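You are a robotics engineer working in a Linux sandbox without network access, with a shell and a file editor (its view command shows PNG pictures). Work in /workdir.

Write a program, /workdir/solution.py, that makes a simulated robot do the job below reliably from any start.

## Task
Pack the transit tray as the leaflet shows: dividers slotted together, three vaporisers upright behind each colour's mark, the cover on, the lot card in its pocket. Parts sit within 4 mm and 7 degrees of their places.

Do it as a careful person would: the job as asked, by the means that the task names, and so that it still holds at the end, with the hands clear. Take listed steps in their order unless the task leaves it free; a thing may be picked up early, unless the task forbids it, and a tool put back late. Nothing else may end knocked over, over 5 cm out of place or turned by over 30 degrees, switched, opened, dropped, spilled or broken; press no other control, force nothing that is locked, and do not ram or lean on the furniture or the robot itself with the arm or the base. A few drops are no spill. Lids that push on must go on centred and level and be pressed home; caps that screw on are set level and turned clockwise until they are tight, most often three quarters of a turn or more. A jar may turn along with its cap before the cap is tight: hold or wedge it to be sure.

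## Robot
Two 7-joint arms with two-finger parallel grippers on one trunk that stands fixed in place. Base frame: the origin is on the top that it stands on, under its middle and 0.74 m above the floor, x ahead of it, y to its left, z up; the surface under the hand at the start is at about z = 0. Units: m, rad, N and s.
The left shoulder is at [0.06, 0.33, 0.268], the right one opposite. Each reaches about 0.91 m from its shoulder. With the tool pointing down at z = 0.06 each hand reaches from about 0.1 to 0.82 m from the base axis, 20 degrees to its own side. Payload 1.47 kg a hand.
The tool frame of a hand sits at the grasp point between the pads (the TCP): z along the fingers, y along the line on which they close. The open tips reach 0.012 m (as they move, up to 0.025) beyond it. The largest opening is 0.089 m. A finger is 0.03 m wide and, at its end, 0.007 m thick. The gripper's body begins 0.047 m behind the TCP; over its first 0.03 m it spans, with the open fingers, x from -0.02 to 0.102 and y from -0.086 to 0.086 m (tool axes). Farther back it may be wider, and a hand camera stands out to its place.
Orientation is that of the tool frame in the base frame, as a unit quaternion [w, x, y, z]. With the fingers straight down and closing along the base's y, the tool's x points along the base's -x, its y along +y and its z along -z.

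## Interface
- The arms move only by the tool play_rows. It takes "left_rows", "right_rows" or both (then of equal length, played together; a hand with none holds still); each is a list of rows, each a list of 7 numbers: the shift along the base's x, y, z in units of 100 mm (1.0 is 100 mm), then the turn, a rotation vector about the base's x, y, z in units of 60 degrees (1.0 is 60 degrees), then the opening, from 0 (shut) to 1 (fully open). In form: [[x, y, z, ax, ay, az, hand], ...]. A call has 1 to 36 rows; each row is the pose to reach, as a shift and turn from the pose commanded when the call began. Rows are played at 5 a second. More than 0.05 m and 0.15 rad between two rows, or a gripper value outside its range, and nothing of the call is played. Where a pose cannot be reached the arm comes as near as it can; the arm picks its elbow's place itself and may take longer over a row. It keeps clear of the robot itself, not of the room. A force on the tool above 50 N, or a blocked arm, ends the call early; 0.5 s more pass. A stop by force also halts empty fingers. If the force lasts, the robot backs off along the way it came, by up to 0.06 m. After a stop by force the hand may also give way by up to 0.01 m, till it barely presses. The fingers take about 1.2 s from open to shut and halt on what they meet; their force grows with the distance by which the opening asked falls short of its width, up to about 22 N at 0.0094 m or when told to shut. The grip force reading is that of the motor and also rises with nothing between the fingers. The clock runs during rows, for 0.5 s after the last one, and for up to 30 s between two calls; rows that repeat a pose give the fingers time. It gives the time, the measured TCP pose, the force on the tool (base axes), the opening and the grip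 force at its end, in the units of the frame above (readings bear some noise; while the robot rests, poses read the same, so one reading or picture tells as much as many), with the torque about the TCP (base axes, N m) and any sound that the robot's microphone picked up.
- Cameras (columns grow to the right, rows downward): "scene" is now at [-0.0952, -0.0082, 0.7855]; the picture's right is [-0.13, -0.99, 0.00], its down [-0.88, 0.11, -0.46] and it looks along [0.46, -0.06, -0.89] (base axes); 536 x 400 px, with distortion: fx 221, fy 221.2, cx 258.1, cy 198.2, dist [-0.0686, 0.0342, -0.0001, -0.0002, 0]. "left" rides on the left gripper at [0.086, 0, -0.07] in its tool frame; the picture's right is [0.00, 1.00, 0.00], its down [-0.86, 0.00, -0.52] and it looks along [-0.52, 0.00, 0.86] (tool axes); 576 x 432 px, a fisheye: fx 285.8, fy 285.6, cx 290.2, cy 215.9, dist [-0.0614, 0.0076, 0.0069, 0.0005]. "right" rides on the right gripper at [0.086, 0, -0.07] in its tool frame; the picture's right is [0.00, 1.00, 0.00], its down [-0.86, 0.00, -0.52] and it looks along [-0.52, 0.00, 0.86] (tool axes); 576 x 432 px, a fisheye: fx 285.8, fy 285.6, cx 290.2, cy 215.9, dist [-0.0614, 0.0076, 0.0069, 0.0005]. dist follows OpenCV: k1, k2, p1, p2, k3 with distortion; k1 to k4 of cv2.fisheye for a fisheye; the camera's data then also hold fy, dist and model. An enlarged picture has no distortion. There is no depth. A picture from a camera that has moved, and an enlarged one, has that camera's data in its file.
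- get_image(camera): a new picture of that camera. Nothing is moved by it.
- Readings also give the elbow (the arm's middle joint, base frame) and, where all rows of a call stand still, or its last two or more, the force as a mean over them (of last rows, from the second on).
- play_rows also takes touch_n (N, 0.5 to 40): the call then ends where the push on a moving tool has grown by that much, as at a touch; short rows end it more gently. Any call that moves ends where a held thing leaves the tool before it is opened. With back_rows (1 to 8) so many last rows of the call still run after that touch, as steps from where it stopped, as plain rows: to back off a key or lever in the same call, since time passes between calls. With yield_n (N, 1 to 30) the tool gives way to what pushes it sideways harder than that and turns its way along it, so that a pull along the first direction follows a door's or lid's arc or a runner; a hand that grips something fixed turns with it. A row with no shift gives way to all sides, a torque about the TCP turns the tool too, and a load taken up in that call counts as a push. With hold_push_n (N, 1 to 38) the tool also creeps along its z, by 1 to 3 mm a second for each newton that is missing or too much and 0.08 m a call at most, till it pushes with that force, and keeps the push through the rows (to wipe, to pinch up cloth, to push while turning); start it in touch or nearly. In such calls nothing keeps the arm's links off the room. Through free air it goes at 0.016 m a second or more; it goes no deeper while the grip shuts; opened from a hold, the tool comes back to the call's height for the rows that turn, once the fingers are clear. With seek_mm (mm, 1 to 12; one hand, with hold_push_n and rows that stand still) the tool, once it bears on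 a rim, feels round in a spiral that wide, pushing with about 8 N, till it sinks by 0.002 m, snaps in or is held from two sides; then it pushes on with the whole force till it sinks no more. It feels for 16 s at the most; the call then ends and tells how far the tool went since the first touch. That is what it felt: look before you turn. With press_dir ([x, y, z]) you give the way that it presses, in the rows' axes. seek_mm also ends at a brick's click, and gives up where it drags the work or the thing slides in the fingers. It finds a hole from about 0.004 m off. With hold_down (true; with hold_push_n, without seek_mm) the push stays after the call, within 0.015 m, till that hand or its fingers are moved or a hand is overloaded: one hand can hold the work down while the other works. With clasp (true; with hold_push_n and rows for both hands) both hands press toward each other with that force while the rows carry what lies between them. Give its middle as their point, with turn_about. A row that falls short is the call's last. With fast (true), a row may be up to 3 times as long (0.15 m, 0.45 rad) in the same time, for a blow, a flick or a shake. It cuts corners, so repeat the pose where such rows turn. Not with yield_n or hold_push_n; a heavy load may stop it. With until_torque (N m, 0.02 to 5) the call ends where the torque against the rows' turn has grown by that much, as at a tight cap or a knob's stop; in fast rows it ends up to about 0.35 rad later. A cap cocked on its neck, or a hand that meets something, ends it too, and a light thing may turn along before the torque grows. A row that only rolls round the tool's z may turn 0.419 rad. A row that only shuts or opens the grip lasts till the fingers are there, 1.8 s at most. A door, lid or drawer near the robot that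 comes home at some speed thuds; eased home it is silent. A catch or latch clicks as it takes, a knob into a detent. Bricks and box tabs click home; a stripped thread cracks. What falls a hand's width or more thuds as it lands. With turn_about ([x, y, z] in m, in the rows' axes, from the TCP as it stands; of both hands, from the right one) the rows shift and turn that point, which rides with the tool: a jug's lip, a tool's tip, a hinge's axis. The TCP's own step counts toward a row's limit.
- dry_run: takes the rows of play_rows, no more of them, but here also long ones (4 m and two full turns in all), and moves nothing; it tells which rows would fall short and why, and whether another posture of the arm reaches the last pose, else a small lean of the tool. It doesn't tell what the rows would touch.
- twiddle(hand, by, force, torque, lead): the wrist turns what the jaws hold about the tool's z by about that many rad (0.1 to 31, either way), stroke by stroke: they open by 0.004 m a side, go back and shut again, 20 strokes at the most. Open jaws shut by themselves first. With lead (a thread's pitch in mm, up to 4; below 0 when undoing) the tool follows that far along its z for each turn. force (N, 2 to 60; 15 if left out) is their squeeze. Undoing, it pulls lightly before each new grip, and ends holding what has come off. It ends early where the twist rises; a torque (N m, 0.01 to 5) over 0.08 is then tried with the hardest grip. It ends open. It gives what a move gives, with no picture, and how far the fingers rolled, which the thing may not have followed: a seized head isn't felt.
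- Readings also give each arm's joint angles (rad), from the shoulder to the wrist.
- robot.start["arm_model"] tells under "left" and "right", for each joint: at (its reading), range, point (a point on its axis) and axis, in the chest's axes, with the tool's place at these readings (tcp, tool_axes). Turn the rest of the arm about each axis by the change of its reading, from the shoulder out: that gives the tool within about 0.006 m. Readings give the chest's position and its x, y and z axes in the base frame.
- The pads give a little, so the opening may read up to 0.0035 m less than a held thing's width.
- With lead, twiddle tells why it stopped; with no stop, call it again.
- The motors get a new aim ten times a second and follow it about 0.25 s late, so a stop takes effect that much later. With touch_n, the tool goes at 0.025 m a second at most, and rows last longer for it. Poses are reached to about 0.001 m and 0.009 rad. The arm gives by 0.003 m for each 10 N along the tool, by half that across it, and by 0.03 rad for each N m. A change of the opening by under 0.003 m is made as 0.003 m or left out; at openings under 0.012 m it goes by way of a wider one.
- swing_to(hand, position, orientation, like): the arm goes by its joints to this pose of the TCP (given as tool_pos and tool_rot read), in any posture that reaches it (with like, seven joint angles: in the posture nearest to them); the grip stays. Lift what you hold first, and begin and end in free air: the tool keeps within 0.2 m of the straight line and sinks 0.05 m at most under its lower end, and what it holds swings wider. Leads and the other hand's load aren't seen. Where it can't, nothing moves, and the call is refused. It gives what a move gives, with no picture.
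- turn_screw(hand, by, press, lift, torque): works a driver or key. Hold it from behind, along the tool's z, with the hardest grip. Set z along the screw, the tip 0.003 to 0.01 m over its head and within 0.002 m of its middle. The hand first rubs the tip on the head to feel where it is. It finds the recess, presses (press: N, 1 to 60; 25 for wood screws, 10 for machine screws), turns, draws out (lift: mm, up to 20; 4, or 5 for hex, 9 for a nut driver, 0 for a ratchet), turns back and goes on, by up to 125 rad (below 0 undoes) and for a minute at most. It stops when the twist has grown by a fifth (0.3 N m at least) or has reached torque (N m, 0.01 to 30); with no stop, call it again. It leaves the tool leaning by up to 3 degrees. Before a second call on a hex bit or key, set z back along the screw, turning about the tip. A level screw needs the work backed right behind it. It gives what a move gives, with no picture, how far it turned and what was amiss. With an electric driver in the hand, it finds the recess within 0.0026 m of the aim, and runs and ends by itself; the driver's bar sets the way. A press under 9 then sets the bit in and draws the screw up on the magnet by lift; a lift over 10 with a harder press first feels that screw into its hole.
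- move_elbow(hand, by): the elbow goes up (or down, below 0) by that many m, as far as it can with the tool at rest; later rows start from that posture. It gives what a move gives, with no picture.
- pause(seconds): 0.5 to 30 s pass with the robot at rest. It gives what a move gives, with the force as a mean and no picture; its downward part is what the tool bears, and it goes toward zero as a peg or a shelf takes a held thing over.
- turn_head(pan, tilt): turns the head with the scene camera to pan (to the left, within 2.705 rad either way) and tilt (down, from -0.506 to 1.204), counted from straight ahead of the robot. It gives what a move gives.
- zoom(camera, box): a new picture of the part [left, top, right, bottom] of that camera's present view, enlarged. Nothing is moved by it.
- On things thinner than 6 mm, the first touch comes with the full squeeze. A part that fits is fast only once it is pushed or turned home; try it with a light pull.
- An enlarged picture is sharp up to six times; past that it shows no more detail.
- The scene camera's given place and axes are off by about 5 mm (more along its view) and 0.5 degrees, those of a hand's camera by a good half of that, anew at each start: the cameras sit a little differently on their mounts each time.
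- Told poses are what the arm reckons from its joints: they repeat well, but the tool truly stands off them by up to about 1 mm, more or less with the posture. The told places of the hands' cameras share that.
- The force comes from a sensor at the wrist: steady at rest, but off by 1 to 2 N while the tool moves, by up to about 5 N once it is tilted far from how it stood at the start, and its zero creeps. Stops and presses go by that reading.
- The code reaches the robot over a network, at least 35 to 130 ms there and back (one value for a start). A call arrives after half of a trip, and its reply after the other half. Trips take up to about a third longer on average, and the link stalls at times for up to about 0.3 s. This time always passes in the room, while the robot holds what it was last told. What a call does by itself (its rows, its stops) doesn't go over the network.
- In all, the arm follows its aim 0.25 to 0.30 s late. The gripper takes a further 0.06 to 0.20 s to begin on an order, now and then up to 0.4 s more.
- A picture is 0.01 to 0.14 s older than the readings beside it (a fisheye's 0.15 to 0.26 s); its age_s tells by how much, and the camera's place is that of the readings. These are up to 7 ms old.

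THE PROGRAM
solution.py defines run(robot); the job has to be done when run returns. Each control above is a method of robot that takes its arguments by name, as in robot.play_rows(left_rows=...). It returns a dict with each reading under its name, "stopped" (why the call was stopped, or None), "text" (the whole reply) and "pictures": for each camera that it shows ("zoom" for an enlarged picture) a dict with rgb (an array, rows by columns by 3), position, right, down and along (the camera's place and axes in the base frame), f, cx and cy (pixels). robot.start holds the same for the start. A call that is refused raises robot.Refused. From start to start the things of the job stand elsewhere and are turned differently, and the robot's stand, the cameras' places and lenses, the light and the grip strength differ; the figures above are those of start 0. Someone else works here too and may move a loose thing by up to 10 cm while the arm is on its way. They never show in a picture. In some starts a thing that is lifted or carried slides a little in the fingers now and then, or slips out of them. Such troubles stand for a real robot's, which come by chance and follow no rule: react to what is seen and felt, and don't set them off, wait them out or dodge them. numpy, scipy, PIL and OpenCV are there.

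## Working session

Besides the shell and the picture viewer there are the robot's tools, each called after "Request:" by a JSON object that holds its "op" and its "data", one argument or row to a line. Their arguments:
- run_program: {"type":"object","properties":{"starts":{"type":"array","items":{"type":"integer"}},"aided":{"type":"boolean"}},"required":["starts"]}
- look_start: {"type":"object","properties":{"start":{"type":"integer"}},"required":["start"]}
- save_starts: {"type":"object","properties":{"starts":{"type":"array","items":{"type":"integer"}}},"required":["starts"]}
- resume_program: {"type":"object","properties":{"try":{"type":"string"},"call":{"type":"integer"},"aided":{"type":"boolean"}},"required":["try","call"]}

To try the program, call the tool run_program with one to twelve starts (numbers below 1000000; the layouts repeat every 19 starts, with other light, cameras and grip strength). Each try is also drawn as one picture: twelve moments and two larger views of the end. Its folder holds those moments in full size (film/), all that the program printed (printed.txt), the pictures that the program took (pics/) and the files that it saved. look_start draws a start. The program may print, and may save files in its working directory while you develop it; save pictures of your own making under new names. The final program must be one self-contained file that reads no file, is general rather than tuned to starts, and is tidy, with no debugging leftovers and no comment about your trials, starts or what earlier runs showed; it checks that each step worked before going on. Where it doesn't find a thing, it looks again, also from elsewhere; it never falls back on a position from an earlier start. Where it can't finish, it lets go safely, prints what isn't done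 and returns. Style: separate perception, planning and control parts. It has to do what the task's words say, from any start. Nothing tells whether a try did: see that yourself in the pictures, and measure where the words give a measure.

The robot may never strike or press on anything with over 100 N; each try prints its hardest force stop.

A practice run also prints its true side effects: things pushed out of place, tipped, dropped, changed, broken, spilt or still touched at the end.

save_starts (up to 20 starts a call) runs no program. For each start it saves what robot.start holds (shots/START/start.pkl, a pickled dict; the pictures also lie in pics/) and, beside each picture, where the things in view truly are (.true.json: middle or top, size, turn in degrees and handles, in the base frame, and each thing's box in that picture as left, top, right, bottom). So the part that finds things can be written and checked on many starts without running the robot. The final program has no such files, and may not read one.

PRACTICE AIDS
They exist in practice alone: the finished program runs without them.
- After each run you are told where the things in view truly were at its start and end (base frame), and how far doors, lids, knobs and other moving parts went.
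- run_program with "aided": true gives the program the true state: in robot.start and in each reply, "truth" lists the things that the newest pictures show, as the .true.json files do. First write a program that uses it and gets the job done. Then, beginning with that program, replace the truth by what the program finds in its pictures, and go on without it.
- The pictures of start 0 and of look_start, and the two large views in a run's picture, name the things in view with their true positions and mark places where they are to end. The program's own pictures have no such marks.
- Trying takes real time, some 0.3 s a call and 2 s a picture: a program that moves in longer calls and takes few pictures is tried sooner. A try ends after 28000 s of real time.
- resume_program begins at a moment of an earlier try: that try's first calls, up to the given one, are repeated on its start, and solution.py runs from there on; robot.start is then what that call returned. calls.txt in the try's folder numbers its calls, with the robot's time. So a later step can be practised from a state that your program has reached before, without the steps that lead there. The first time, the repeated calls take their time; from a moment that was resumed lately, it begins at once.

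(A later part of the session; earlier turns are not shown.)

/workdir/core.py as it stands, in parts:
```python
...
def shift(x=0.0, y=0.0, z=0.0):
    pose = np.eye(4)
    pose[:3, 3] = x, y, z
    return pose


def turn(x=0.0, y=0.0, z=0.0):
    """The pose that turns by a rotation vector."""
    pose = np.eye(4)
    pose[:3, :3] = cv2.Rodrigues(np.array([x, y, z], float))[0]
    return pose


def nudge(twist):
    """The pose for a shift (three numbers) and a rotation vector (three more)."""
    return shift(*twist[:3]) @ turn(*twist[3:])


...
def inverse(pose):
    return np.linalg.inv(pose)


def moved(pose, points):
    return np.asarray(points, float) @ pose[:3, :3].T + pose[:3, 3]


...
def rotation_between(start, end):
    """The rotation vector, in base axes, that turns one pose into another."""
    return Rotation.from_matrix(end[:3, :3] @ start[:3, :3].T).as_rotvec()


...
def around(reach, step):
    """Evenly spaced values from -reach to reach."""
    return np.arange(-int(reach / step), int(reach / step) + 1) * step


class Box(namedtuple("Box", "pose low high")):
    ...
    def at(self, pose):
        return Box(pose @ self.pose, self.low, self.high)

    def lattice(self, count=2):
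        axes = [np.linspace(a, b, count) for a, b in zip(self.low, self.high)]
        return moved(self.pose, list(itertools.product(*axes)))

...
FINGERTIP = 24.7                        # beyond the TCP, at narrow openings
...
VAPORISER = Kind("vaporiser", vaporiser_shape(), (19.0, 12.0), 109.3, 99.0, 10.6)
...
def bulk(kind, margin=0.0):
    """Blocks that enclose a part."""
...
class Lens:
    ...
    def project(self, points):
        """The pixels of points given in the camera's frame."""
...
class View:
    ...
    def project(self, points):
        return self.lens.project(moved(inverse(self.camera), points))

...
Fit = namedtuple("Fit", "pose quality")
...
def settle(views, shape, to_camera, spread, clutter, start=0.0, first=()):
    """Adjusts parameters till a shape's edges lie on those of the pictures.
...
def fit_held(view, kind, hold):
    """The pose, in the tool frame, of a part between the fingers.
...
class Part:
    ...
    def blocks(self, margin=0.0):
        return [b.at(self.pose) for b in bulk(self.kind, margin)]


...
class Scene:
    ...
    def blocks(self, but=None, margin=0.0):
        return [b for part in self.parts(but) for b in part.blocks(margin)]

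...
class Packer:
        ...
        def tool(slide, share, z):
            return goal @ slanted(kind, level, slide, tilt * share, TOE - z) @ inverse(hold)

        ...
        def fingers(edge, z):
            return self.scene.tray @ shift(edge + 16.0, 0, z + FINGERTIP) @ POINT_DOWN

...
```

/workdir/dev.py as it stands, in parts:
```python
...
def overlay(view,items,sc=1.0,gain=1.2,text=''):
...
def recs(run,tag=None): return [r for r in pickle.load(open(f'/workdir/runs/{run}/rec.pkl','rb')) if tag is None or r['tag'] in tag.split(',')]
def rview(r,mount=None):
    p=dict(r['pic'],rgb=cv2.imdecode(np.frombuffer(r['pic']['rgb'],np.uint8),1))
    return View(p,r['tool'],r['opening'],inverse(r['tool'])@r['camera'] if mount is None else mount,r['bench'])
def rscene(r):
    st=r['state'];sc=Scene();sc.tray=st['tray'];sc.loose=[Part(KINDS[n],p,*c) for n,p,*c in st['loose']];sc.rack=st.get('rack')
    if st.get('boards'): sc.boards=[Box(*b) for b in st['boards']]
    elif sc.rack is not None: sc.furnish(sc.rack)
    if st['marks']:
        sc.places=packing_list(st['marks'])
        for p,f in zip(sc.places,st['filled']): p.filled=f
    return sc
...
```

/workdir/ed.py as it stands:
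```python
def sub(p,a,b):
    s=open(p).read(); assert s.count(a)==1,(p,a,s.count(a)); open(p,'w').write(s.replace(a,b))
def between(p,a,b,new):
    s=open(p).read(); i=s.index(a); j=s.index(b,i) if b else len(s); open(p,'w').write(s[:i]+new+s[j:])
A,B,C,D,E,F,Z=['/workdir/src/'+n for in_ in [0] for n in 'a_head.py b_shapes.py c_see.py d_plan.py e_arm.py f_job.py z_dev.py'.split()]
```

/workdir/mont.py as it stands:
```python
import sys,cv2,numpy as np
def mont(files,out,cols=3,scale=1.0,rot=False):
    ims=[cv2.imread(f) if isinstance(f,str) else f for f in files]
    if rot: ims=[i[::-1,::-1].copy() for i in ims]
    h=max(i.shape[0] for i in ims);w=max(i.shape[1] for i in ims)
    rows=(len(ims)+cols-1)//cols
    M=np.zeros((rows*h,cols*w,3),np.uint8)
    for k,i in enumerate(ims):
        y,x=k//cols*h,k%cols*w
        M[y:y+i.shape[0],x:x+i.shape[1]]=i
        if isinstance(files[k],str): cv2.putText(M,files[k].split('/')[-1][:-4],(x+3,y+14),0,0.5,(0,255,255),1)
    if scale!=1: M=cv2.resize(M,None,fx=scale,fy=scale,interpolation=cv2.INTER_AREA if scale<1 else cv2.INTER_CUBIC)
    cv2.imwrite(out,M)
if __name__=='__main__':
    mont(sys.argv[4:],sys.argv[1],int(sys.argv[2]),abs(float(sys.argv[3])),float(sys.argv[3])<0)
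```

View /workdir/v/m.png

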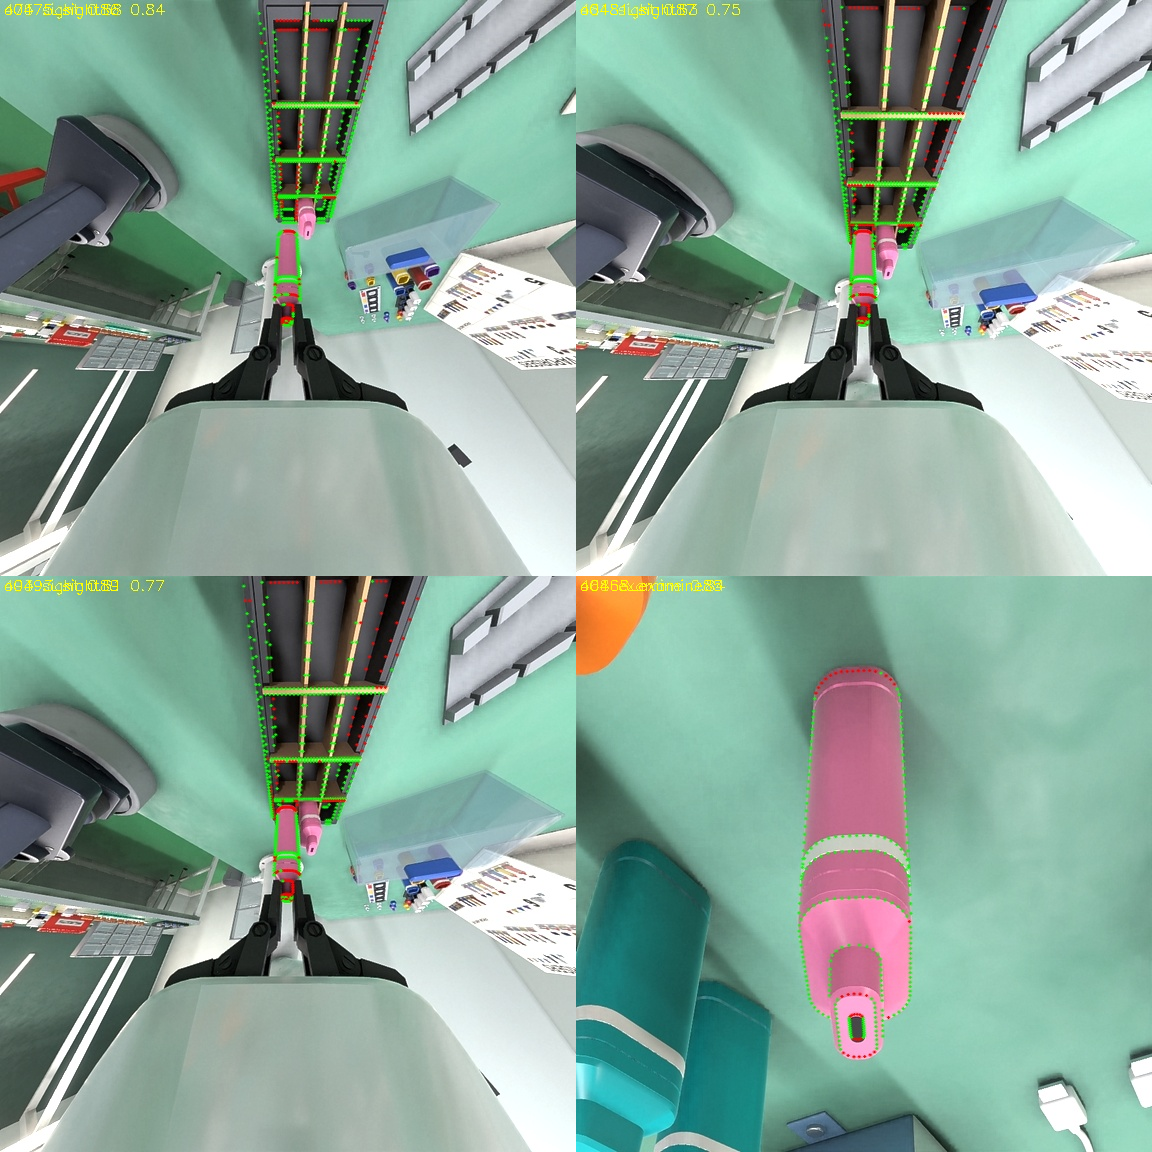

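```bash
cd /workdir && cat dev.py; cat t41.py | head -40
```

```text
import glob,pickle,sys,time,types,json,os
import numpy as np,cv2,mont
src=''.join(open(f).read() for f in sorted(glob.glob('/workdir/src/[a-y]_*.py')))
open('/workdir/core.py','w').write(src)
from core import *
np.set_printoptions(precision=2,suppress=True,linewidth=200)
def tool_of(pic,pos):
    C=np.eye(4);C[:3,:3]=Rotation.from_matrix(np.c_[pic['right'],pic['down'],pic['along']]).as_matrix()
    T=C@inverse(CAMERA_MOUNT);T[:3,3]=np.array(pos)*1e3;return T
def survey_views(s):
    return [View(p,tool_of(p,st[c+'_tool_pos']),st[c+'_grip_width']*1e3,CAMERA_MOUNT,bench_colour(p['rgb'])) for c,p,st in pickle.load(open(f'/workdir/runs/006_start{s}/log.pkl','rb'))]
def xyt(p): return np.r_[p[:2,3],np.degrees(heading(p))]
def overlay(view,items,sc=1.0,gain=1.2,text=''):
    im=cv2.resize(np.clip(view.rgb[:,:,::-1]*float(gain),0,255).astype(np.uint8),None,fx=sc,fy=sc,interpolation=cv2.INTER_CUBIC)
    for shape,pose,clutter in items:
        pts,px,nr,scale=visible_edges(view,shape,inverse(view.camera)@pose,view.hand+list(clutter))
        if not len(px): continue
        off,_=nearest_edges(view,px,nr,max(1.8,0.6*np.median(scale)))
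        for (u,v),o,s in zip((px+0.5)*sc-0.5,off,scale):
            cv2.circle(im,(int(u*16),int(v*16)),16,(0,255,0) if abs(o)<max(0.7,0.35*s) else (0,0,255),-1,cv2.LINE_AA,4)
    cv2.putText(im,text,(3,14),0,0.5,(0,255,255),1)
    return im

KINDS={k.name:k for k in(LONG,SHORT,CARD,VAPORISER,COVER)}
def recs(run,tag=None): return [r for r in pickle.load(open(f'/workdir/runs/{run}/rec.pkl','rb')) if tag is None or r['tag'] in tag.split(',')]
def rview(r,mount=None):
    p=dict(r['pic'],rgb=cv2.imdecode(np.frombuffer(r['pic']['rgb'],np.uint8),1))
    return View(p,r['tool'],r['opening'],inverse(r['tool'])@r['camera'] if mount is None else mount,r['bench'])
def rscene(r):
    st=r['state'];sc=Scene();sc.tray=st['tray'];sc.loose=[Part(KINDS[n],p,*c) for n,p,*c in st['loose']];sc.rack=st.get('rack')
    if st.get('boards'): sc.boards=[Box(*b) for b in st['boards']]
    elif sc.rack is not None: sc.furnish(sc.rack)
    if st['marks']:
        sc.places=packing_list(st['marks'])
        for p,f in zip(sc.places,st['filled']): p.filled=f
    return sc
def tw(p): return np.r_[p[:3,3],np.degrees(rotation_between(np.eye(4),p))]
from dev import *
out=[]
for run,r in pickle.load(open('cardsight.pkl','rb')):
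    v=rview(r);sc=rscene(r);cl=[b.at(v.tool@r['part'][0]) for b in bulk(CARD,0.7)]
    new=fit_standing(v,COVERED,sc.tray,cl,4.0,0.03,0.015)
    wide=fit_standing(v,COVERED,sc.tray@shift(7,-8)@turn(z=0.04),cl,14.0)
    far=max(fit_standing(v,COVERED,sc.tray@shift(*d),cl,14.0).quality for d in((30,10),(-5,25),(-22,0)))
    n=len(visible_edges(v,COVERED,inverse(v.camera)@new.pose,v.hand+cl)[0])
    pk=lambda p:(moved(inverse(sc.tray)@p,(POCKET_X,0,0))[:2]-(POCKET_X,0)).round(1)
    print(run[-10:],'new %.2f wide %.2f far %.2f n %d'%(new.quality,wide.quality,far,n),pk(r['tray'][0]),pk(new.pose),pk(wide.pose))
```

```bash
cd /workdir && cat > t44.py <<'E'
from dev import *
ims=[]
for run,calls in (('028_start3',(445,475,505)),('028_start14',(1792,1814,1844))):
    for r in recs(run,'sight'):
        if r['call'] in calls:
            v=rview(r);hold=r['part'][0]
            px=v.project(np.vstack([b.at(v.tool@hold).lattice() for b in bulk(VAPORISER,6)]));lo,hi=px.min(0).astype(int),px.max(0).astype(int)
            im=overlay(v,[(VAPORISER.shape,v.tool@hold,[])],4.0)
            raw=overlay(v,[],4.0)
            c=(lo+hi)//2*4;h=290
            crop=lambda i:cv2.copyMakeBorder(i,400,400,400,400,0)[c[1]-h+400:c[1]+h+400,c[0]-95+400:c[0]+95+400]
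            ims.append(np.hstack([crop(raw),crop(im)]))
            print(run,r['call'],v.lens.size,v.lens.focal,r['part'][1])
cv2.imwrite('v/m.png',np.vstack([np.hstack(ims[:3]),np.hstack(ims[3:])]))
E
python3 t44.py
```

```text
028_start3 445 [576 576] [312. 312.] 0.92312676
028_start3 475 [576 576] [134.3 134.3] 0.6799103
028_start3 505 [576 576] [134.3 134.3] 0.59659374
028_start14 1792 [576 576] [661.2 661.2] 0.8443116
028_start14 1814 [576 576] [322.8 322.8] 0.6343475
028_start14 1844 [576 576] [289.9 289.9] 0.53162
```

View /workdir/v/m.png

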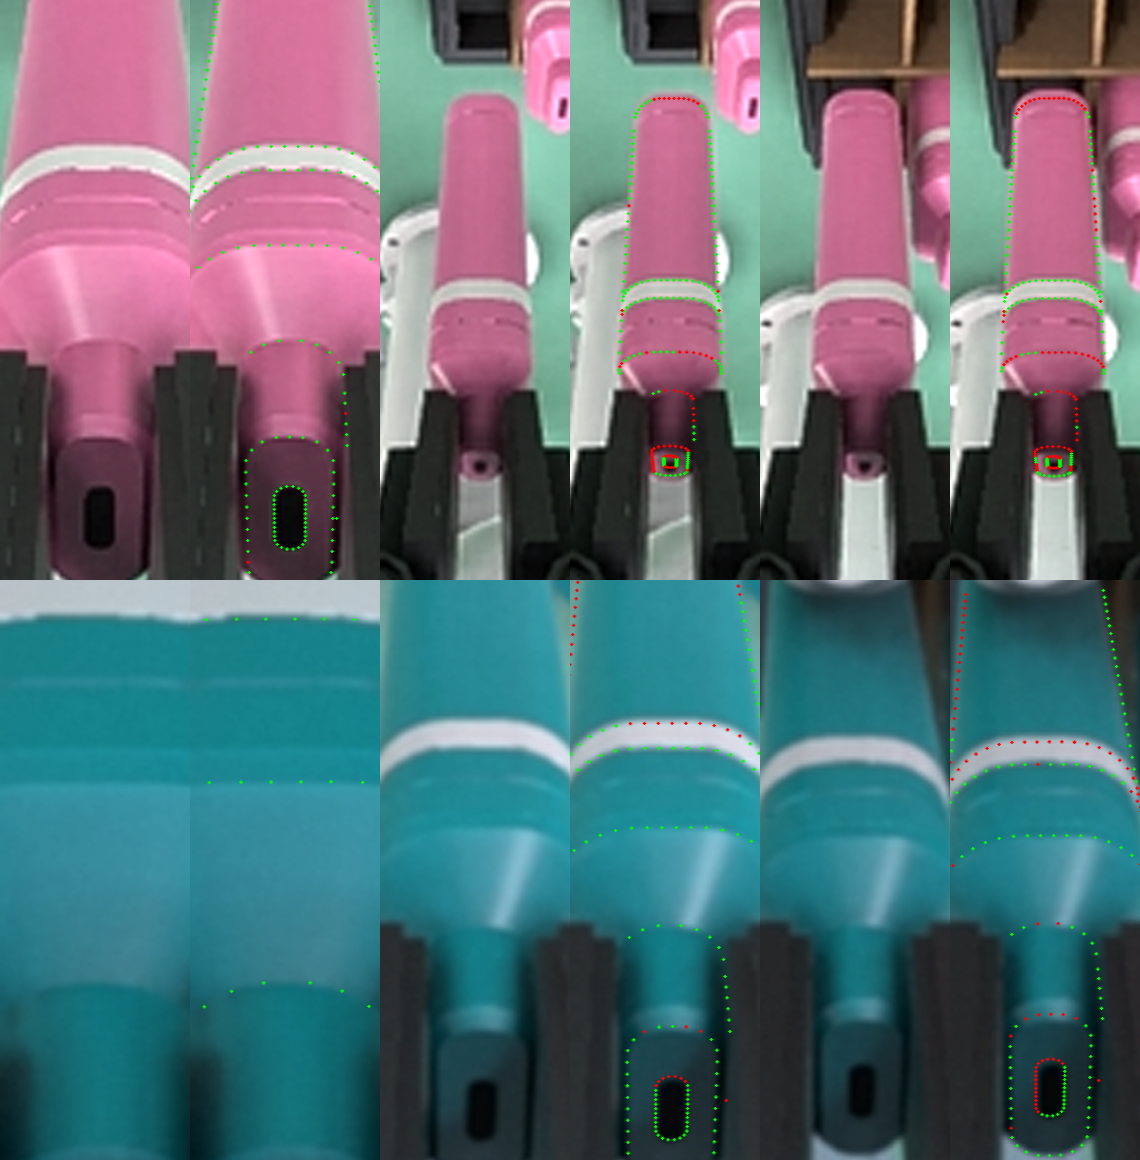

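```bash
cd /workdir && cat > t45.py <<'E'
from dev import *
import glob
def free(view,kind,hold):
    pads,fits=shift(z=FINGERTIP-6.0),[]
    for slide,pitch in itertools.product((0.0,3.0),(0.0,-0.04,0.04)):
        def pose(p): return pads@shift(z=slide)@turn(y=pitch)@nudge(p)@inverse(pads)@hold
        values,(q,)=settle([view],kind.shape,lambda p,v:inverse(v.camera)@v.tool@pose(p),(0.7,1.0,1.0,0.003,0.03,0.006),[])
        fits.append(Fit(pose(values),q))
    return max(fits,key=lambda f:f.quality)
out=[]
for run in sys.argv[1:]:
    for r in recs(run,'sight'):
        if r['kind']!='vaporiser': continue
        v=rview(r);old=Fit(*r['part']);f=free(v,VAPORISER,r['hold'])
        d=inverse(old.pose)@f.pose
        print(run[-10:],r['call'],'old %.2f free %.2f'%(old.quality,f.quality),'foot',d[:3,3].round(1),'rot',np.degrees(rotation_between(np.eye(4),d)).round(1),'<<<' if f.quality>old.quality+0.06 else '',flush=True)
E
(python3 t45.py 028_start3 028_start14 028_start13 > v/a.txt &  python3 t45.py 028_start17 028_start26 028_start30 028_start0 > v/b.txt; wait); cat v/a.txt; grep -c . v/b.txt; grep "<<<" v/b.txt
```

```text
028_start3 445 old 0.92 free 0.94 foot [ 0.1  0.  -0.6] rot [-0.  -0.3 -0. ] 
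028_start3 475 old 0.68 free 0.74 foot [-1.8 -0.1  0.7] rot [-0.   0.7  0. ] <<<
028_start3 481 old 0.63 free 0.77 foot [-3.1 -0.1  0.7] rot [-0.1  1.4  0.1] <<<
028_start3 487 old 0.64 free 0.78 foot [-3.5 -0.1  0.5] rot [-0.   1.7  0.1] <<<
028_start3 493 old 0.61 free 0.75 foot [-3.6 -0.   0.5] rot [-0.   1.8  0. ] <<<
028_start3 499 old 0.62 free 0.75 foot [-3.4  0.   0.6] rot [0.  1.6 0. ] <<<
028_start3 505 old 0.60 free 0.72 foot [-3.6 -0.   0.5] rot [-0.   1.8  0. ] <<<
028_start3 651 old 0.79 free 0.79 foot [-0.1 -0.5  0.6] rot [ 0.1  0.  -0. ] 
028_start3 672 old 0.90 free 0.90 foot [-0.2  0.  -0.1] rot [-0.   0.2  0. ] 
028_start3 693 old 0.88 free 0.89 foot [ 0.1 -0.   0. ] rot [-0.  -0.1  0. ] 
028_start3 714 old 0.79 free 0.85 foot [0.6 0.1 0.1] rot [ 0.  -0.3  0. ] 
028_start3 735 old 0.95 free 0.95 foot [0.3 0.  0.2] rot [-0.  -0.1  0. ] 
028_start3 756 old 0.88 free 0.94 foot [0.6 0.  0. ] rot [ 0.  -0.3 -0. ] 
028_start3 777 old 0.94 free 0.95 foot [ 0.2  0.  -1.1] rot [-0.   0.3  0. ] 
028_start3 798 old 0.85 free 0.92 foot [ 0.2 -0.1 -1.3] rot [-0.  -0.6 -0. ] <<<
028_start3 819 old 0.92 free 0.91 foot [0.1 0.  0.1] rot [ 0.  0. -0.] 
028_start3 886 old 0.85 free 0.91 foot [-0.4  0.   0.4] rot [ 0.   0.1 -0. ] 
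028_start3 907 old 0.82 free 0.84 foot [0.4 0.  0.2] rot [ 0.  -0.1 -0. ] 
28_start14 1480 old 0.62 free 0.81 foot [ 1.2 -0.1  0.5] rot [-0.1 -0.6 -0. ] <<<
28_start14 1501 old 0.81 free 0.84 foot [ 0.5 -0.   0.3] rot [-0.  -0.2 -0. ] 
28_start14 1616 old 0.77 free 0.86 foot [-0.6  0.   0.6] rot [ 0.   0.2 -0. ] <<<
28_start14 1637 old 0.94 free 0.92 foot [ 0.1  0.  -0.1] rot [ 0.  -0.1 -0. ] 
28_start14 1658 old 0.72 free 0.93 foot [ 0.9 -0.1  0.7] rot [-0.1 -0.3 -0. ] <<<
28_start14 1708 old 0.73 free 0.76 foot [0.5 0.1 0.1] rot [ 0.  -0.3  0. ] 
28_start14 1729 old 0.90 free 0.91 foot [0.1 0.  0. ] rot [-0.  -0.1 -0. ] 
28_start14 1750 old 0.75 free 0.92 foot [-0.8  0.1  0.7] rot [ 0.1  0.3 -0. ] <<<
28_start14 1771 old 0.91 free 0.89 foot [-0.3 -0.   0.4] rot [ 0.   0.1 -0. ] 
28_start14 1792 old 0.84 free 0.92 foot [ 0.5 -0.1 -0.8] rot [-0.  -0.6 -0. ] <<<
28_start14 1814 old 0.63 free 0.74 foot [-1.7  0.  -0.1] rot [-0.  1.  0.] <<<
28_start14 1820 old 0.59 free 0.72 foot [-3.3 -0.3 -0.1] rot [-0.1  1.9  0. ] <<<
28_start14 1826 old 0.56 free 0.60 foot [ 0.1  0.2 -1.3] rot [ 0.   0.4 -0. ] 
28_start14 1832 old 0.54 free 0.58 foot [-3.6 -0.1 -0.1] rot [-0.   2.1  0. ] 
28_start14 1838 old 0.54 free 0.63 foot [-3.4 -0.2 -0.1] rot [-0.1  2.1  0. ] <<<
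28_start14 1844 old 0.53 free 0.59 foot [-3.8 -0.2 -0. ] rot [-0.1  2.2  0. ] 
28_start14 1923 old 0.69 free 0.73 foot [-0.9 -0.1 -0.2] rot [-0.   0.6  0. ] 
28_start13 358 old 0.91 free 0.93 foot [ 0.3  0.  -0.1] rot [ 0.  -0.2 -0. ] 
28_start13 379 old 0.90 free 0.93 foot [ 0.4 -0.   0.3] rot [-0.  -0.1  0. ] 
28_start13 405 old 0.90 free 0.93 foot [-0.5  0.   0.2] rot [0.  0.2 0. ] 
28_start13 426 old 0.90 free 0.90 foot [ 0.1  0.  -0.7] rot [0.  0.2 0. ] 
28_start13 447 old 0.90 free 0.94 foot [0.6 0.  0.1] rot [ 0.  -0.4 -0. ] 
28_start13 526 old 0.90 free 0.90 foot [ 0.3 -0.   0.1] rot [-0.  -0.2 -0. ] 
28_start13 547 old 0.84 free 0.91 foot [1.  0.1 0.5] rot [ 0.  -0.4  0. ] <<<
28_start13 637 old 0.86 free 0.91 foot [ 0.4 -0.  -0.4] rot [ 0.  -0.4  0. ] 
28_start13 658 old 0.93 free 0.94 foot [ 0.1  0.  -0.7] rot [0.  0.2 0. ] 
28_start13 679 old 0.73 free 0.76 foot [ 0.4 -0.  -1.3] rot [-0.   0.3  0. ] 
28_start13 704 old 0.70 free 0.73 foot [ 0.3 -0.1 -0.2] rot [-0.  -0.3 -0. ] 
28_start13 902 old 0.92 free 0.94 foot [-0.1 -0.  -0.3] rot [-0.   0.2 -0. ] 
36
28_start26 882 old 0.80 free 0.93 foot [ 0.7 -0.   0.9] rot [-0.  -0.1 -0. ] <<<
28_start26 967 old 0.83 free 0.92 foot [0.6 0.1 0.4] rot [ 0.  -0.2  0. ] <<<
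28_start30 872 old 0.87 free 0.94 foot [0.6 0.  0.4] rot [-0.  -0.2  0. ] <<<
```

```bash
cd /workdir && cp -r src v/src_c9 && python3 - <<'E'
from ed import *
between(C,'def fit_held(','def colour_shares','''def fit_held(view, kind, hold):
    """The pose, in the tool frame, of a part between the fingers.

    A slide or a pivot between the pads shows on a vaporiser, but not on a plate seen edge on.
    """
    pads = shift(z=FINGERTIP - 6.0)

    def refine(slip, spread):
        def pose(p):
            return pads @ slip @ nudge(p) @ inverse(pads) @ hold

        values, (quality,) = settle([view], kind.shape, lambda p, v: inverse(v.camera) @ v.tool @ pose(p), spread, [])
        return Fit(pose(values), quality)

    firm = refine(np.eye(4), (0.7, 1.0, 0.2, 0.003, 0.002, 0.006))
    if kind is not VAPORISER or firm.quality > 0.82:
        return firm
    slipped = max((refine(shift(z=slide) @ turn(y=pivot), (0.7, 1.0, 1.0, 0.003, 0.02, 0.006))
                   for slide in (0.0, 3.0, 6.0) for pivot in around(0.13, 0.025)), key=lambda fit: fit.quality)
    return slipped if slipped.quality > firm.quality + 0.07 else firm


''')
E
cat > t45.py <<'E'
from dev import *
for run in sys.argv[1:]:
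    for r in recs(run,'sight'):
        if r['kind']!='vaporiser': continue
        v=rview(r);old=Fit(*r['part']);t=time.time();f=fit_held(v,VAPORISER,r['hold'])
        d=inverse(old.pose)@f.pose
        if abs(d[:3,3]).max()>0.05: print(run[-10:],r['call'],'old %.2f new %.2f'%(old.quality,f.quality),'foot',d[:3,3].round(1),'rot',np.degrees(rotation_between(np.eye(4),d)).round(1),'%.1f s'%(time.time()-t),flush=True)
        else: print('same')
E
(python3 t45.py 028_start3 028_start14 028_start13 $(ls runs | grep ^016 | head -3) > v/a.txt &  python3 t45.py 028_start17 028_start26 028_start30 028_start0 $(ls runs | grep ^016 | tail -4) > v/b.txt; wait); cat v/a.txt v/b.txt | grep -v same;cat v/a.txt v/b.txt | grep -c same
```

```text
028_start3 475 old 0.68 new 0.75 foot [-1.9 -0.1  0.6] rot [-0.   0.8  0. ] 0.4 s
028_start3 481 old 0.63 new 0.77 foot [-3.2 -0.1  0.6] rot [-0.1  1.5  0.1] 0.4 s
028_start3 487 old 0.64 new 0.77 foot [-3.3 -0.1  0.7] rot [-0.1  1.4  0.1] 0.4 s
028_start3 493 old 0.61 new 0.76 foot [-3.6 -0.   0.5] rot [-0.   1.9  0. ] 0.4 s
028_start3 499 old 0.62 new 0.76 foot [-3.6  0.1  0.5] rot [0.  1.9 0. ] 0.5 s
028_start3 505 old 0.60 new 0.72 foot [-3.6 -0.   0.5] rot [-0.   1.9  0. ] 0.4 s
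28_start14 1480 old 0.62 new 0.81 foot [ 1.1 -0.1  0.6] rot [-0.1 -0.5 -0. ] 0.5 s
28_start14 1616 old 0.77 new 0.86 foot [-0.6  0.   0.6] rot [ 0.   0.2 -0. ] 0.5 s
28_start14 1658 old 0.72 new 0.94 foot [ 1.  -0.1  0.6] rot [-0.1 -0.4 -0. ] 0.5 s
28_start14 1750 old 0.75 new 0.92 foot [-0.8  0.1  0.8] rot [ 0.1  0.2 -0. ] 0.6 s
28_start14 1814 old 0.63 new 0.73 foot [-1.8 -0.  -0.2] rot [-0.   1.1  0. ] 0.5 s
28_start14 1820 old 0.59 new 0.73 foot [-3.5 -0.3 -0.2] rot [-0.1  2.1  0. ] 0.5 s
28_start14 1838 old 0.54 new 0.64 foot [-2.8 -0.2 -0. ] rot [-0.1  1.7  0. ] 0.5 s
28_start14 1844 old 0.53 new 0.60 foot [ 3.7  0.4 -0.2] rot [ 0.1 -2.  -0. ] 0.5 s
16_start60 428 old 0.77 new 0.85 foot [0.9 0.1 0.3] rot [ 0.  -0.4 -0. ] 0.5 s
16_start60 574 old 0.67 new 0.77 foot [-0.3 -0.1 -1.7] rot [-0.  -0.5 -0. ] 0.5 s
16_start61 387 old 0.80 new 0.93 foot [1.  0.1 0.4] rot [ 0.1 -0.5  0. ] 0.5 s
16_start61 429 old 0.67 new 0.80 foot [-1.5 -0.   0.5] rot [-0.   0.5  0. ] 0.5 s
28_start26 882 old 0.80 new 0.93 foot [ 0.7 -0.   1. ] rot [-0.  -0.1 -0. ] 0.5 s
16_start70 431 old 0.58 new 0.71 foot [ 0.9 -0.1 -1.1] rot [-0.  -1.4  0. ] 0.4 s
16_start72 334 old 0.67 new 0.76 foot [-0.6 -0.   0.3] rot [-0.   0.3  0. ] 0.6 s
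16_start72 465 old 0.81 new 0.89 foot [ 0.  0. -1.] rot [ 0.  -0.4  0. ] 0.6 s
141
```

```bash
cd /workdir && cat > t44.py <<'E'
from dev import *
ims=[]
def free(view,kind,hold,sp):
    pads,fits=shift(z=FINGERTIP-6.0),[]
    for slide,pitch in itertools.product((0.0,3.0),around(0.1,0.025)):
        def pose(p): return pads@shift(z=slide)@turn(y=pitch)@nudge(p)@inverse(pads)@hold
        values,(q,)=settle([view],kind.shape,lambda p,v:inverse(v.camera)@v.tool@pose(p),sp,[])
        fits.append(Fit(pose(values),q))
    return max(fits,key=lambda f:f.quality)
for run,calls in (('028_start14',(1814,1820,1826,1832,1838,1844)),):
    for r in recs(run,'sight'):
        if r['call'] in calls:
            v=rview(r);f=free(v,VAPORISER,r['hold'],(0.7,1.0,1.0,0.015,0.02,0.03));d=inverse(r['part'][0])@f.pose
            print(r['call'],'%.2f'%f.quality,d[:3,3].round(1),np.degrees(rotation_between(np.eye(4),d)).round(1))
            if r['call'] in (1814,1844):
                hold=f.pose
                px=v.project(np.vstack([b.at(v.tool@hold).lattice() for b in bulk(VAPORISER,6)]));lo,hi=px.min(0).astype(int),px.max(0).astype(int)
                im=overlay(v,[(VAPORISER.shape,v.tool@hold,[])],3.0,1.6)
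                raw=overlay(v,[],3.0,1.6)
                c=(lo+hi)//2*3;h=480
                crop=lambda i:cv2.copyMakeBorder(i,500,500,500,500,0)[c[1]-h+500:c[1]+h+500,c[0]-140+500:c[0]+140+500]
                ims.append(np.hstack([crop(raw),crop(im)]))
cv2.imwrite('v/m.png',np.hstack(ims))
E
python3 t44.py
```

```text
1814 0.76 [-1.9  1.2 -0.1] [ 0.6  1.2 -0.1]
1820 0.74 [-3.4 -0.6 -0.2] [-0.3  2.1 -0.3]
1826 0.71 [-2.1 -0.7  0. ] [-0.4  1.2 -0.1]
1832 0.70 [-3.5 -1.1 -0. ] [-0.6  2.  -0.3]
1838 0.74 [-3.  -0.7 -0.9] [-0.5  2.1  0. ]
1844 0.73 [-3.7 -1.   0.1] [-0.6  2.1 -0.2]
```

View /workdir/v/m.png

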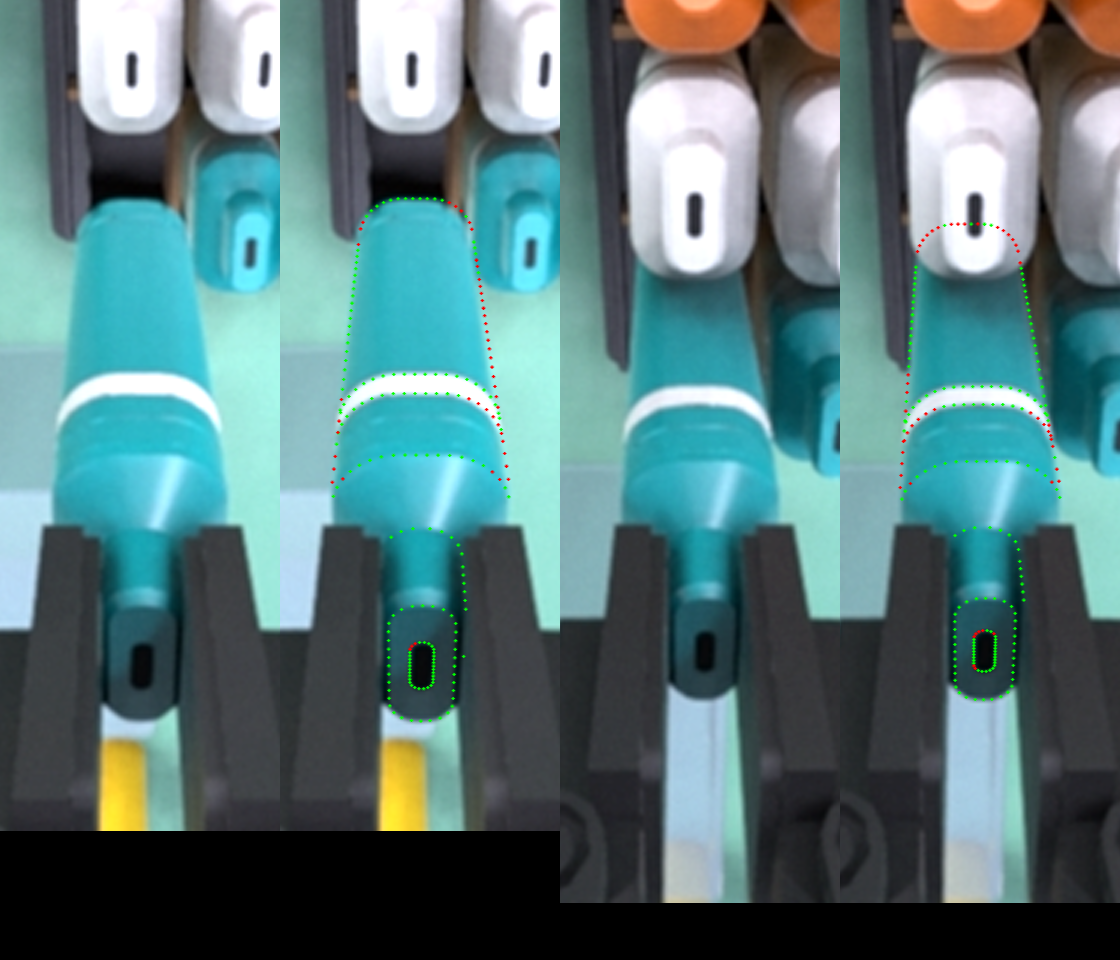

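```bash
cd /workdir && cat > t46.py <<'E'
from dev import *
for run in sys.argv[1:]:
  for r in recs(run,'sight,examine'):
    if r['kind']!='vaporiser' or not r['truth']: continue
    pose=r['fit'][0] if r['tag']=='examine' else r['tool']@r['part'][0]
    T=[t for t in r['truth'] if 'vaporiser' in t['name']]
    key=lambda t:'top' if 'top' in t else 'centre'
    est=lambda t:moved(pose,(0,0,109.3 if key(t)=='top' else 54.65))
    t=min(T,key=lambda t:np.linalg.norm(np.array(t[key(t)])*1e3-est(t)))
    tr=[t for t in r['truth'] if 'tray' in t['name']]
    side='left' if np.allclose(inverse(r['tool'])@r['camera'],r['state']['arms']['left']['mount'],atol=1e-3) else 'right'
    e=r['tool'][:3,:3].T@(np.array(t[key(t)])*1e3-est(t))
    print(run[-8:],r['call'],r['tag'][:5],side,'q %.2f'%(r['fit'][1] if r['tag']=='examine' else r['part'][1]),key(t),'true-est (tool)',e.round(1),'tilt',t.get('tilt'), *( ['tray',(r['tool'][:3,:3].T@(np.array(tr[0].get('centre',tr[0].get('top')))*1e3-moved(r['tray'][0],(7.1,0,0))))[:2].round(1)] if tr and r['tag']=='sight' else []))
print(t,tr)
E
python3 t46.py 028_start14 | cut -c1-400; grep calibrate runs/028_start14/log.txt
```

```text
_start14 1473 exami right q 0.90 centre true-est (tool) [ 1.9  0.5 -0.4] tilt 0
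_start14 1480 sight right q 0.62 centre true-est (tool) [ 2.   0.8 -0.6] tilt 0 tray [ 0.2 -0. ]
_start14 1494 exami right q 0.92 centre true-est (tool) [ 1.   0.5 -0.3] tilt 0
_start14 1501 sight right q 0.81 centre true-est (tool) [ 0.6 -0.8 -0.3] tilt 0 tray [ 0.  -2.1]
_start14 1515 exami right q 0.76 centre true-est (tool) [-1.5 -0.1  0.3] tilt 0
_start14 1609 exami right q 0.93 centre true-est (tool) [ 0.7  0.2 -0.4] tilt 0
_start14 1616 sight right q 0.77 centre true-est (tool) [ 1.4  0.  -0.1] tilt 0 tray [ 0.5 -0.3]
_start14 1630 exami right q 0.93 centre true-est (tool) [ 1.8  0.5 -0.4] tilt 0
_start14 1637 sight right q 0.94 centre true-est (tool) [-0.   1.5  0.5] tilt 1 tray [-0.8  1.6]
_start14 1651 exami right q 0.88 centre true-est (tool) [ 1.3  1.4 -0.4] tilt 0
_start14 1658 sight right q 0.72 centre true-est (tool) [ 2.1  0.6 -0.5] tilt 0 tray [0.8 0.7]
_start14 1708 sight right q 0.73 centre true-est (tool) [2.3 0.2 0.5] tilt 0 tray [ 1.4 -0. ]
_start14 1722 exami right q 0.76 centre true-est (tool) [ 0.5 -0.9 -0.3] tilt 0
_start14 1729 sight right q 0.90 centre true-est (tool) [ 0.1 -1.   0.6] tilt 0 tray [ 0.5 -1.8]
_start14 1743 exami right q 0.89 centre true-est (tool) [ 1.1  0.9 -0.3] tilt 0
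_start14 1750 sight right q 0.75 centre true-est (tool) [ 2.1  1.3 -1.1] tilt 0 tray [0.3 0.6]
_start14 1764 exami right q 0.93 centre true-est (tool) [87.4 62.7 -4.3] tilt 0
_start14 1771 sight right q 0.91 centre true-est (tool) [-40.5   0.7 130.7] tilt 0 tray [1.2 0.6]
_start14 1785 exami right q 0.81 centre true-est (tool) [ 206.7 -156.8   42. ] tilt 90
_start14 1792 sight right q 0.84 centre true-est (tool) [-41.7   1.6 131. ] tilt 0 tray [ 0.8 -1.6]
_start14 1806 exami right q 0.81 centre true-est (tool) [263.3 -87.4  -5.2] tilt 0
_start14 1814 sight right q 0.63 centre true-est (tool) [ 40.8   1.5 130.4] tilt 0 tray [-1.6  1.2]
_start14 1820 sight right q 0.59 centre true-est (tool) [39.7  1.  57.2] tilt 0 tray [-1.6  1.4]
_start14 1826 sight right q 0.56 centre true-est (tool) [40.7  0.6 57.7] tilt 0 tray [-1.5  1.2]
_start14 1832 sight right q 0.54 centre true-est (tool) [40.3  1.5 56.7] tilt 0 tray [-1.5  1.2]
_start14 1838 sight right q 0.54 centre true-est (tool) [40.6  2.  56.9] tilt 0 tray [-1.3  1.6]
_start14 1844 sight right q 0.53 centre true-est (tool) [40.   1.4 57.4] tilt 1 tray [-1.5  1.4]
_start14 1915 exami right q 0.83 centre true-est (tool) [260.2 -84.5  -4.4] tilt 0
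_start14 1923 sight right q 0.69 centre true-est (tool) [ 41.9   1.7 130. ] tilt 0 tray [-1.5  1.1]
{'name': 'white vaporiser', 'centre': [0.225, -0.309, 0.059], 'size': [0.038, 0.024, 0.109], 'yaw': -67.0, 'tilt': 0, 'foot_top_z': [0.004, 0.113]} [{'name': 'transit tray', 'centre': [0.246, -0.285, 0.019], 'size': [0.207, 0.108, 0.038], 'yaw': -67.0, 'tilt': 0, 'foot_top_z': [0.0, 0.038]}]
[  55   86.0] calibrate right 4 mount [-3.5 -1.9 -1.   0.4  0.3  0.3] tray [ 237.8 -279.7  -66.4] q 0.52
[  63  106.1] calibrate left 1 mount [ 0.9 -0.   3.7 -0.3  0.2  0.1] tray [ 237.8 -279.5  -66.4] q 0.89
```

```bash
cd /workdir && python3 mont.py v/m.png 2 1.0 runs/028_start14/o0055_cal*; grep -h calibrate runs/01[056]_*/log.txt runs/02[1-8]_*/log.txt | awk '{print $NF, $0}' | sort -n | cut -c1-140 | head -24
```

```text
0.21 [ 616 1161.3] calibrate right 4 mount [ -4.1  -0.8 -11.7   0.3  -0.2  -0. ] tray [ 236.8 -113.7   59.4] q 0.21
0.24 [ 793 1464.4] calibrate right 4 mount [-0.5 -0.3 -1.  -0.  -0.   0. ] tray [227.5 -25.4 -92.9] q 0.24
0.26 [ 687 1289.4] calibrate right 4 mount [ -1.3   0.1 -11.4  -0.   -0.1  -0. ] tray [227.5 -29.  -92.8] q 0.26
0.27 [ 563 1077.3] calibrate right 4 mount [-1.3  1.4 -8.2  0.8 -0.2 -0.1] tray [ 240.  -114.7   59.5] q 0.27
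0.27 [ 669 1246.3] calibrate right 4 mount [ -3.   -0.3 -12.2   0.4  -0.1  -0. ] tray [ 236.8 -113.5   59.5] q 0.27
0.28 [ 740 1376.8] calibrate right 4 mount [-1.  -1.1 -5.5  0.  -0.   0. ] tray [227.8 -23.5 -93. ] q 0.28
0.31 [ 577 1150.1] calibrate right 4 mount [ 0.6  0.4 -7.1  0.1 -0.  -0. ] tray [224.2 -75.9 -99.6] q 0.31
0.37 [ 630 1241.6] calibrate right 4 mount [ -0.3  -1.4 -10.6   0.2  -0.   -0. ] tray [224.4 -72.6 -99. ] q 0.37
0.38 [ 634 1203.9] calibrate right 4 mount [-1.1  1.  -5.3 -0.  -0.1 -0. ] tray [227.5 -25.7 -92.9] q 0.38
0.41 [ 510  989.3] calibrate right 4 mount [ -2.6   1.2 -17.1   0.2  -0.1  -0. ] tray [ 235.9 -113.4   59.4] q 0.41
0.42 [ 736 1421.7] calibrate right 4 mount [ -0.9  -0.7 -15.5   0.1  -0.1  -0. ] tray [224.3 -73.4 -99. ] q 0.42
0.43 [ 683 1330.9] calibrate right 4 mount [ -1.   -1.  -10.7   0.3  -0.    0. ] tray [224.  -73.8 -99. ] q 0.43
0.45 [  54   82.9] calibrate left 4 mount [ 1.   1.3 -0.3  0.4  0.1  0.2] tray [ 237.8 -114.4   59.1] q 0.45
0.48 [  55   87.0] calibrate right 4 mount [-3.6 -2.3 -1.1  0.4  0.3  0.3] tray [ 237.7 -279.6  -66.4] q 0.48
0.51 [  54  103.0] calibrate left 4 mount [ 0.3  0.8 -6.2 -0.1 -0.2 -0.2] tray [284.5 -17.9 -96.8] q 0.51
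0.52 [  55   86.0] calibrate right 4 mount [-3.5 -1.9 -1.   0.4  0.3  0.3] tray [ 237.8 -279.7  -66.4] q 0.52
0.52 [ 416  792.4] calibrate left 4 mount [-0.6  0.5 -4.2 -0.2 -0.1 -0. ] tray [285.8 -63.  -86.9] q 0.52
0.54 [  80  147.1] calibrate right 4 mount [-1.  -3.3 -7.8  0.1 -0.1  0.2] tray [286.  -17.1 -96.7] q 0.54
0.55 [  54   80.7] calibrate left 4 mount [ 1.6  1.4 -0.5  0.5 -0.1  0.1] tray [ 238.  -114.5   59.1] q 0.55
0.60 [  80  126.5] calibrate right 4 mount [-3.3  1.4 -3.4 -0.2  0.   0.2] tray [ 228.1  -47.6 -101.4] q 0.60
0.61 [  54   93.5] calibrate left 4 mount [ 0.4 -2.6  0.9 -0.1 -0.1 -0. ] tray [224.2 -73.  -99. ] q 0.61
0.61 [  68  110.4] calibrate left 2 mount [-1.  -1.3 -6.7 -0.1 -0.1  0.1] tray [ 280.8 -297.1  -97.5] q 0.61
0.61 [  80  135.9] calibrate right 4 mount [-0.8  0.5  0.5  0.1  0.1 -0. ] tray [225.  -73.7 -99.1] q 0.61
0.63 [  54   91.6] calibrate left 4 mount [ 0.4 -0.9 -0.7 -0.1  0.2  0.1] tray [ 229.2  -47.2 -101.2] q 0.63
```

View /workdir/v/m.png

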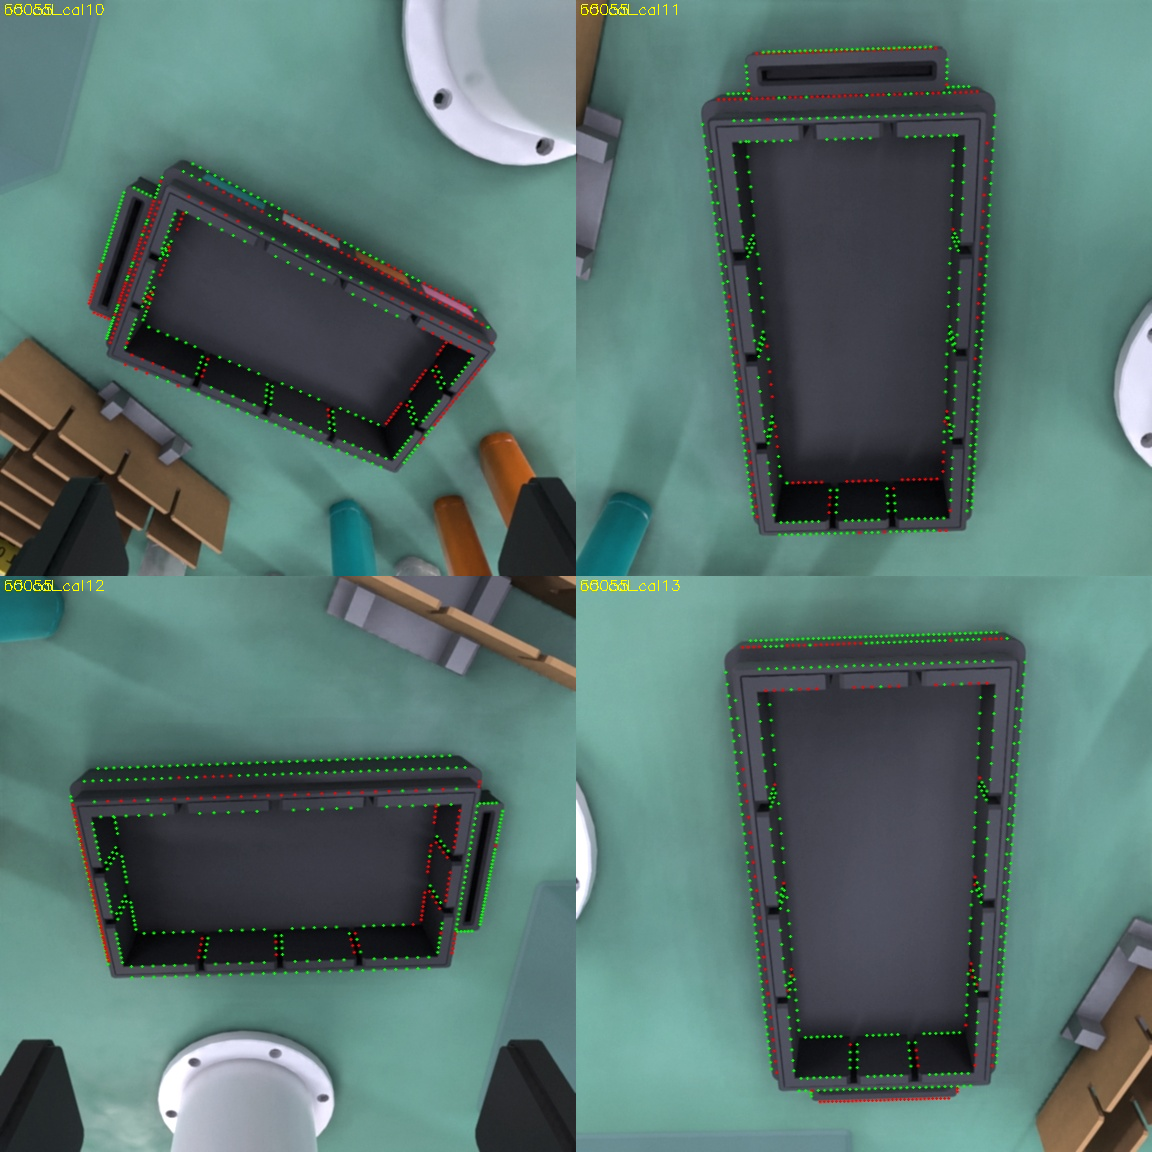

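```bash
cd /workdir && cat > t44.py <<'E'
from dev import *
def free(view,kind,hold,sp,cl):
    pads,fits=shift(z=FINGERTIP-6.0),[]
    for dx,slide,pitch in itertools.product((-3.,0.,3.),(-3.,0.0,3.0),around(0.08,0.04)):
        def pose(p): return pads@shift(dx,0,slide)@turn(y=pitch)@nudge(p)@inverse(pads)@hold
        values,(q,)=settle([view],kind.shape,lambda p,v:inverse(v.camera)@v.tool@pose(p),sp,cl)
        fits.append(Fit(pose(values),q))
    return sorted(fits,key=lambda f:-f.quality)
for run,calls in (('028_start14',(1480,1814,1820,1826,1844,1923)),('028_start3',(475,481,505))):
    R=recs(run,'sight')
    for r in R:
        if r['call'] in calls:
            if r['call'] in (1480,1814,1923,475): nominal=r['hold']
            v=rview(r);cl=rscene(r).blocks(margin=1.0)
            for f in free(v,VAPORISER,nominal,(2,1.5,2.0,0.015,0.03,0.03),cl)[:2]:
                d=inverse(nominal)@f.pose
                print(r['call'],'%.2f'%f.quality,'foot',d[:3,3].round(1),'top',(moved(d,(0,0,105))-(0,0,105)).round(1),np.degrees(rotation_between(np.eye(4),d)).round(1))
E
python3 t44.py
```

```text
1480 0.84 foot [1.2 0.1 1.4] top [0.6 0.7 1.4] [-0.4 -0.3 -0.1]
1480 0.84 foot [1.1 0.1 0.9] top [0.2 0.7 0.9] [-0.3 -0.5 -0.1]
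1814 0.78 foot [-1.6  0.4 -0.7] top [ 1.  -0.7 -0.7] [ 0.6  1.4 -0.1]
1814 0.78 foot [-1.5  0.4 -0.6] top [ 0.8 -0.7 -0.6] [ 0.6  1.3 -0.1]
1820 0.81 foot [-3.9 -1.2 -0.3] top [ 0.7 -0.7 -0.4] [-0.3  2.5 -0.4]
1820 0.81 foot [-3.5 -1.2 -1.6] top [ 1.8 -0.7 -1.7] [-0.3  2.9 -0.3]
1826 0.80 foot [-4.4 -1.8 -1.2] top [ 1.7 -0.7 -1.4] [-0.6  3.3 -0.1]
1826 0.79 foot [-3.5 -1.7 -0.9] top [ 1.3 -0.7 -1. ] [-0.6  2.6 -0.1]
1844 0.81 foot [-5.  -2.2 -1. ] top [ 1.5 -0.7 -1.2] [-0.8  3.6 -0. ]
1844 0.81 foot [-4.8 -2.2 -0.6] top [ 1.1 -0.7 -0.8] [-0.8  3.2 -0.1]
1923 0.77 foot [-0.7  0.6 -0.7] top [ 0.8 -0.7 -0.7] [ 0.7  0.9 -0.1]
1923 0.76 foot [-0.9  0.7 -0.3] top [ 0.5 -0.7 -0.4] [ 0.8  0.8 -0.1]
475 0.80 foot [-0.9 -0.8  1.6] top [-0.2 -0.9  1.6] [0.1 0.3 0.1]
475 0.76 foot [-1.4 -0.8  2.5] top [-1.6 -1.   2.5] [ 0.1 -0.1  0.1]
481 0.79 foot [-2.5 -1.5  1.5] top [-0.1 -1.1  1.4] [-0.2  1.3  0.4]
481 0.79 foot [-2.5 -1.5  1.6] top [-0.3 -1.1  1.6] [-0.2  1.2  0.4]
505 0.74 foot [-3.1 -2.   1.2] top [ 0.8 -1.   1.1] [-0.5  2.1  0.4]
505 0.72 foot [-3.  -2.   1.3] top [ 0.5 -1.   1.2] [-0.5  1.9  0.5]
```

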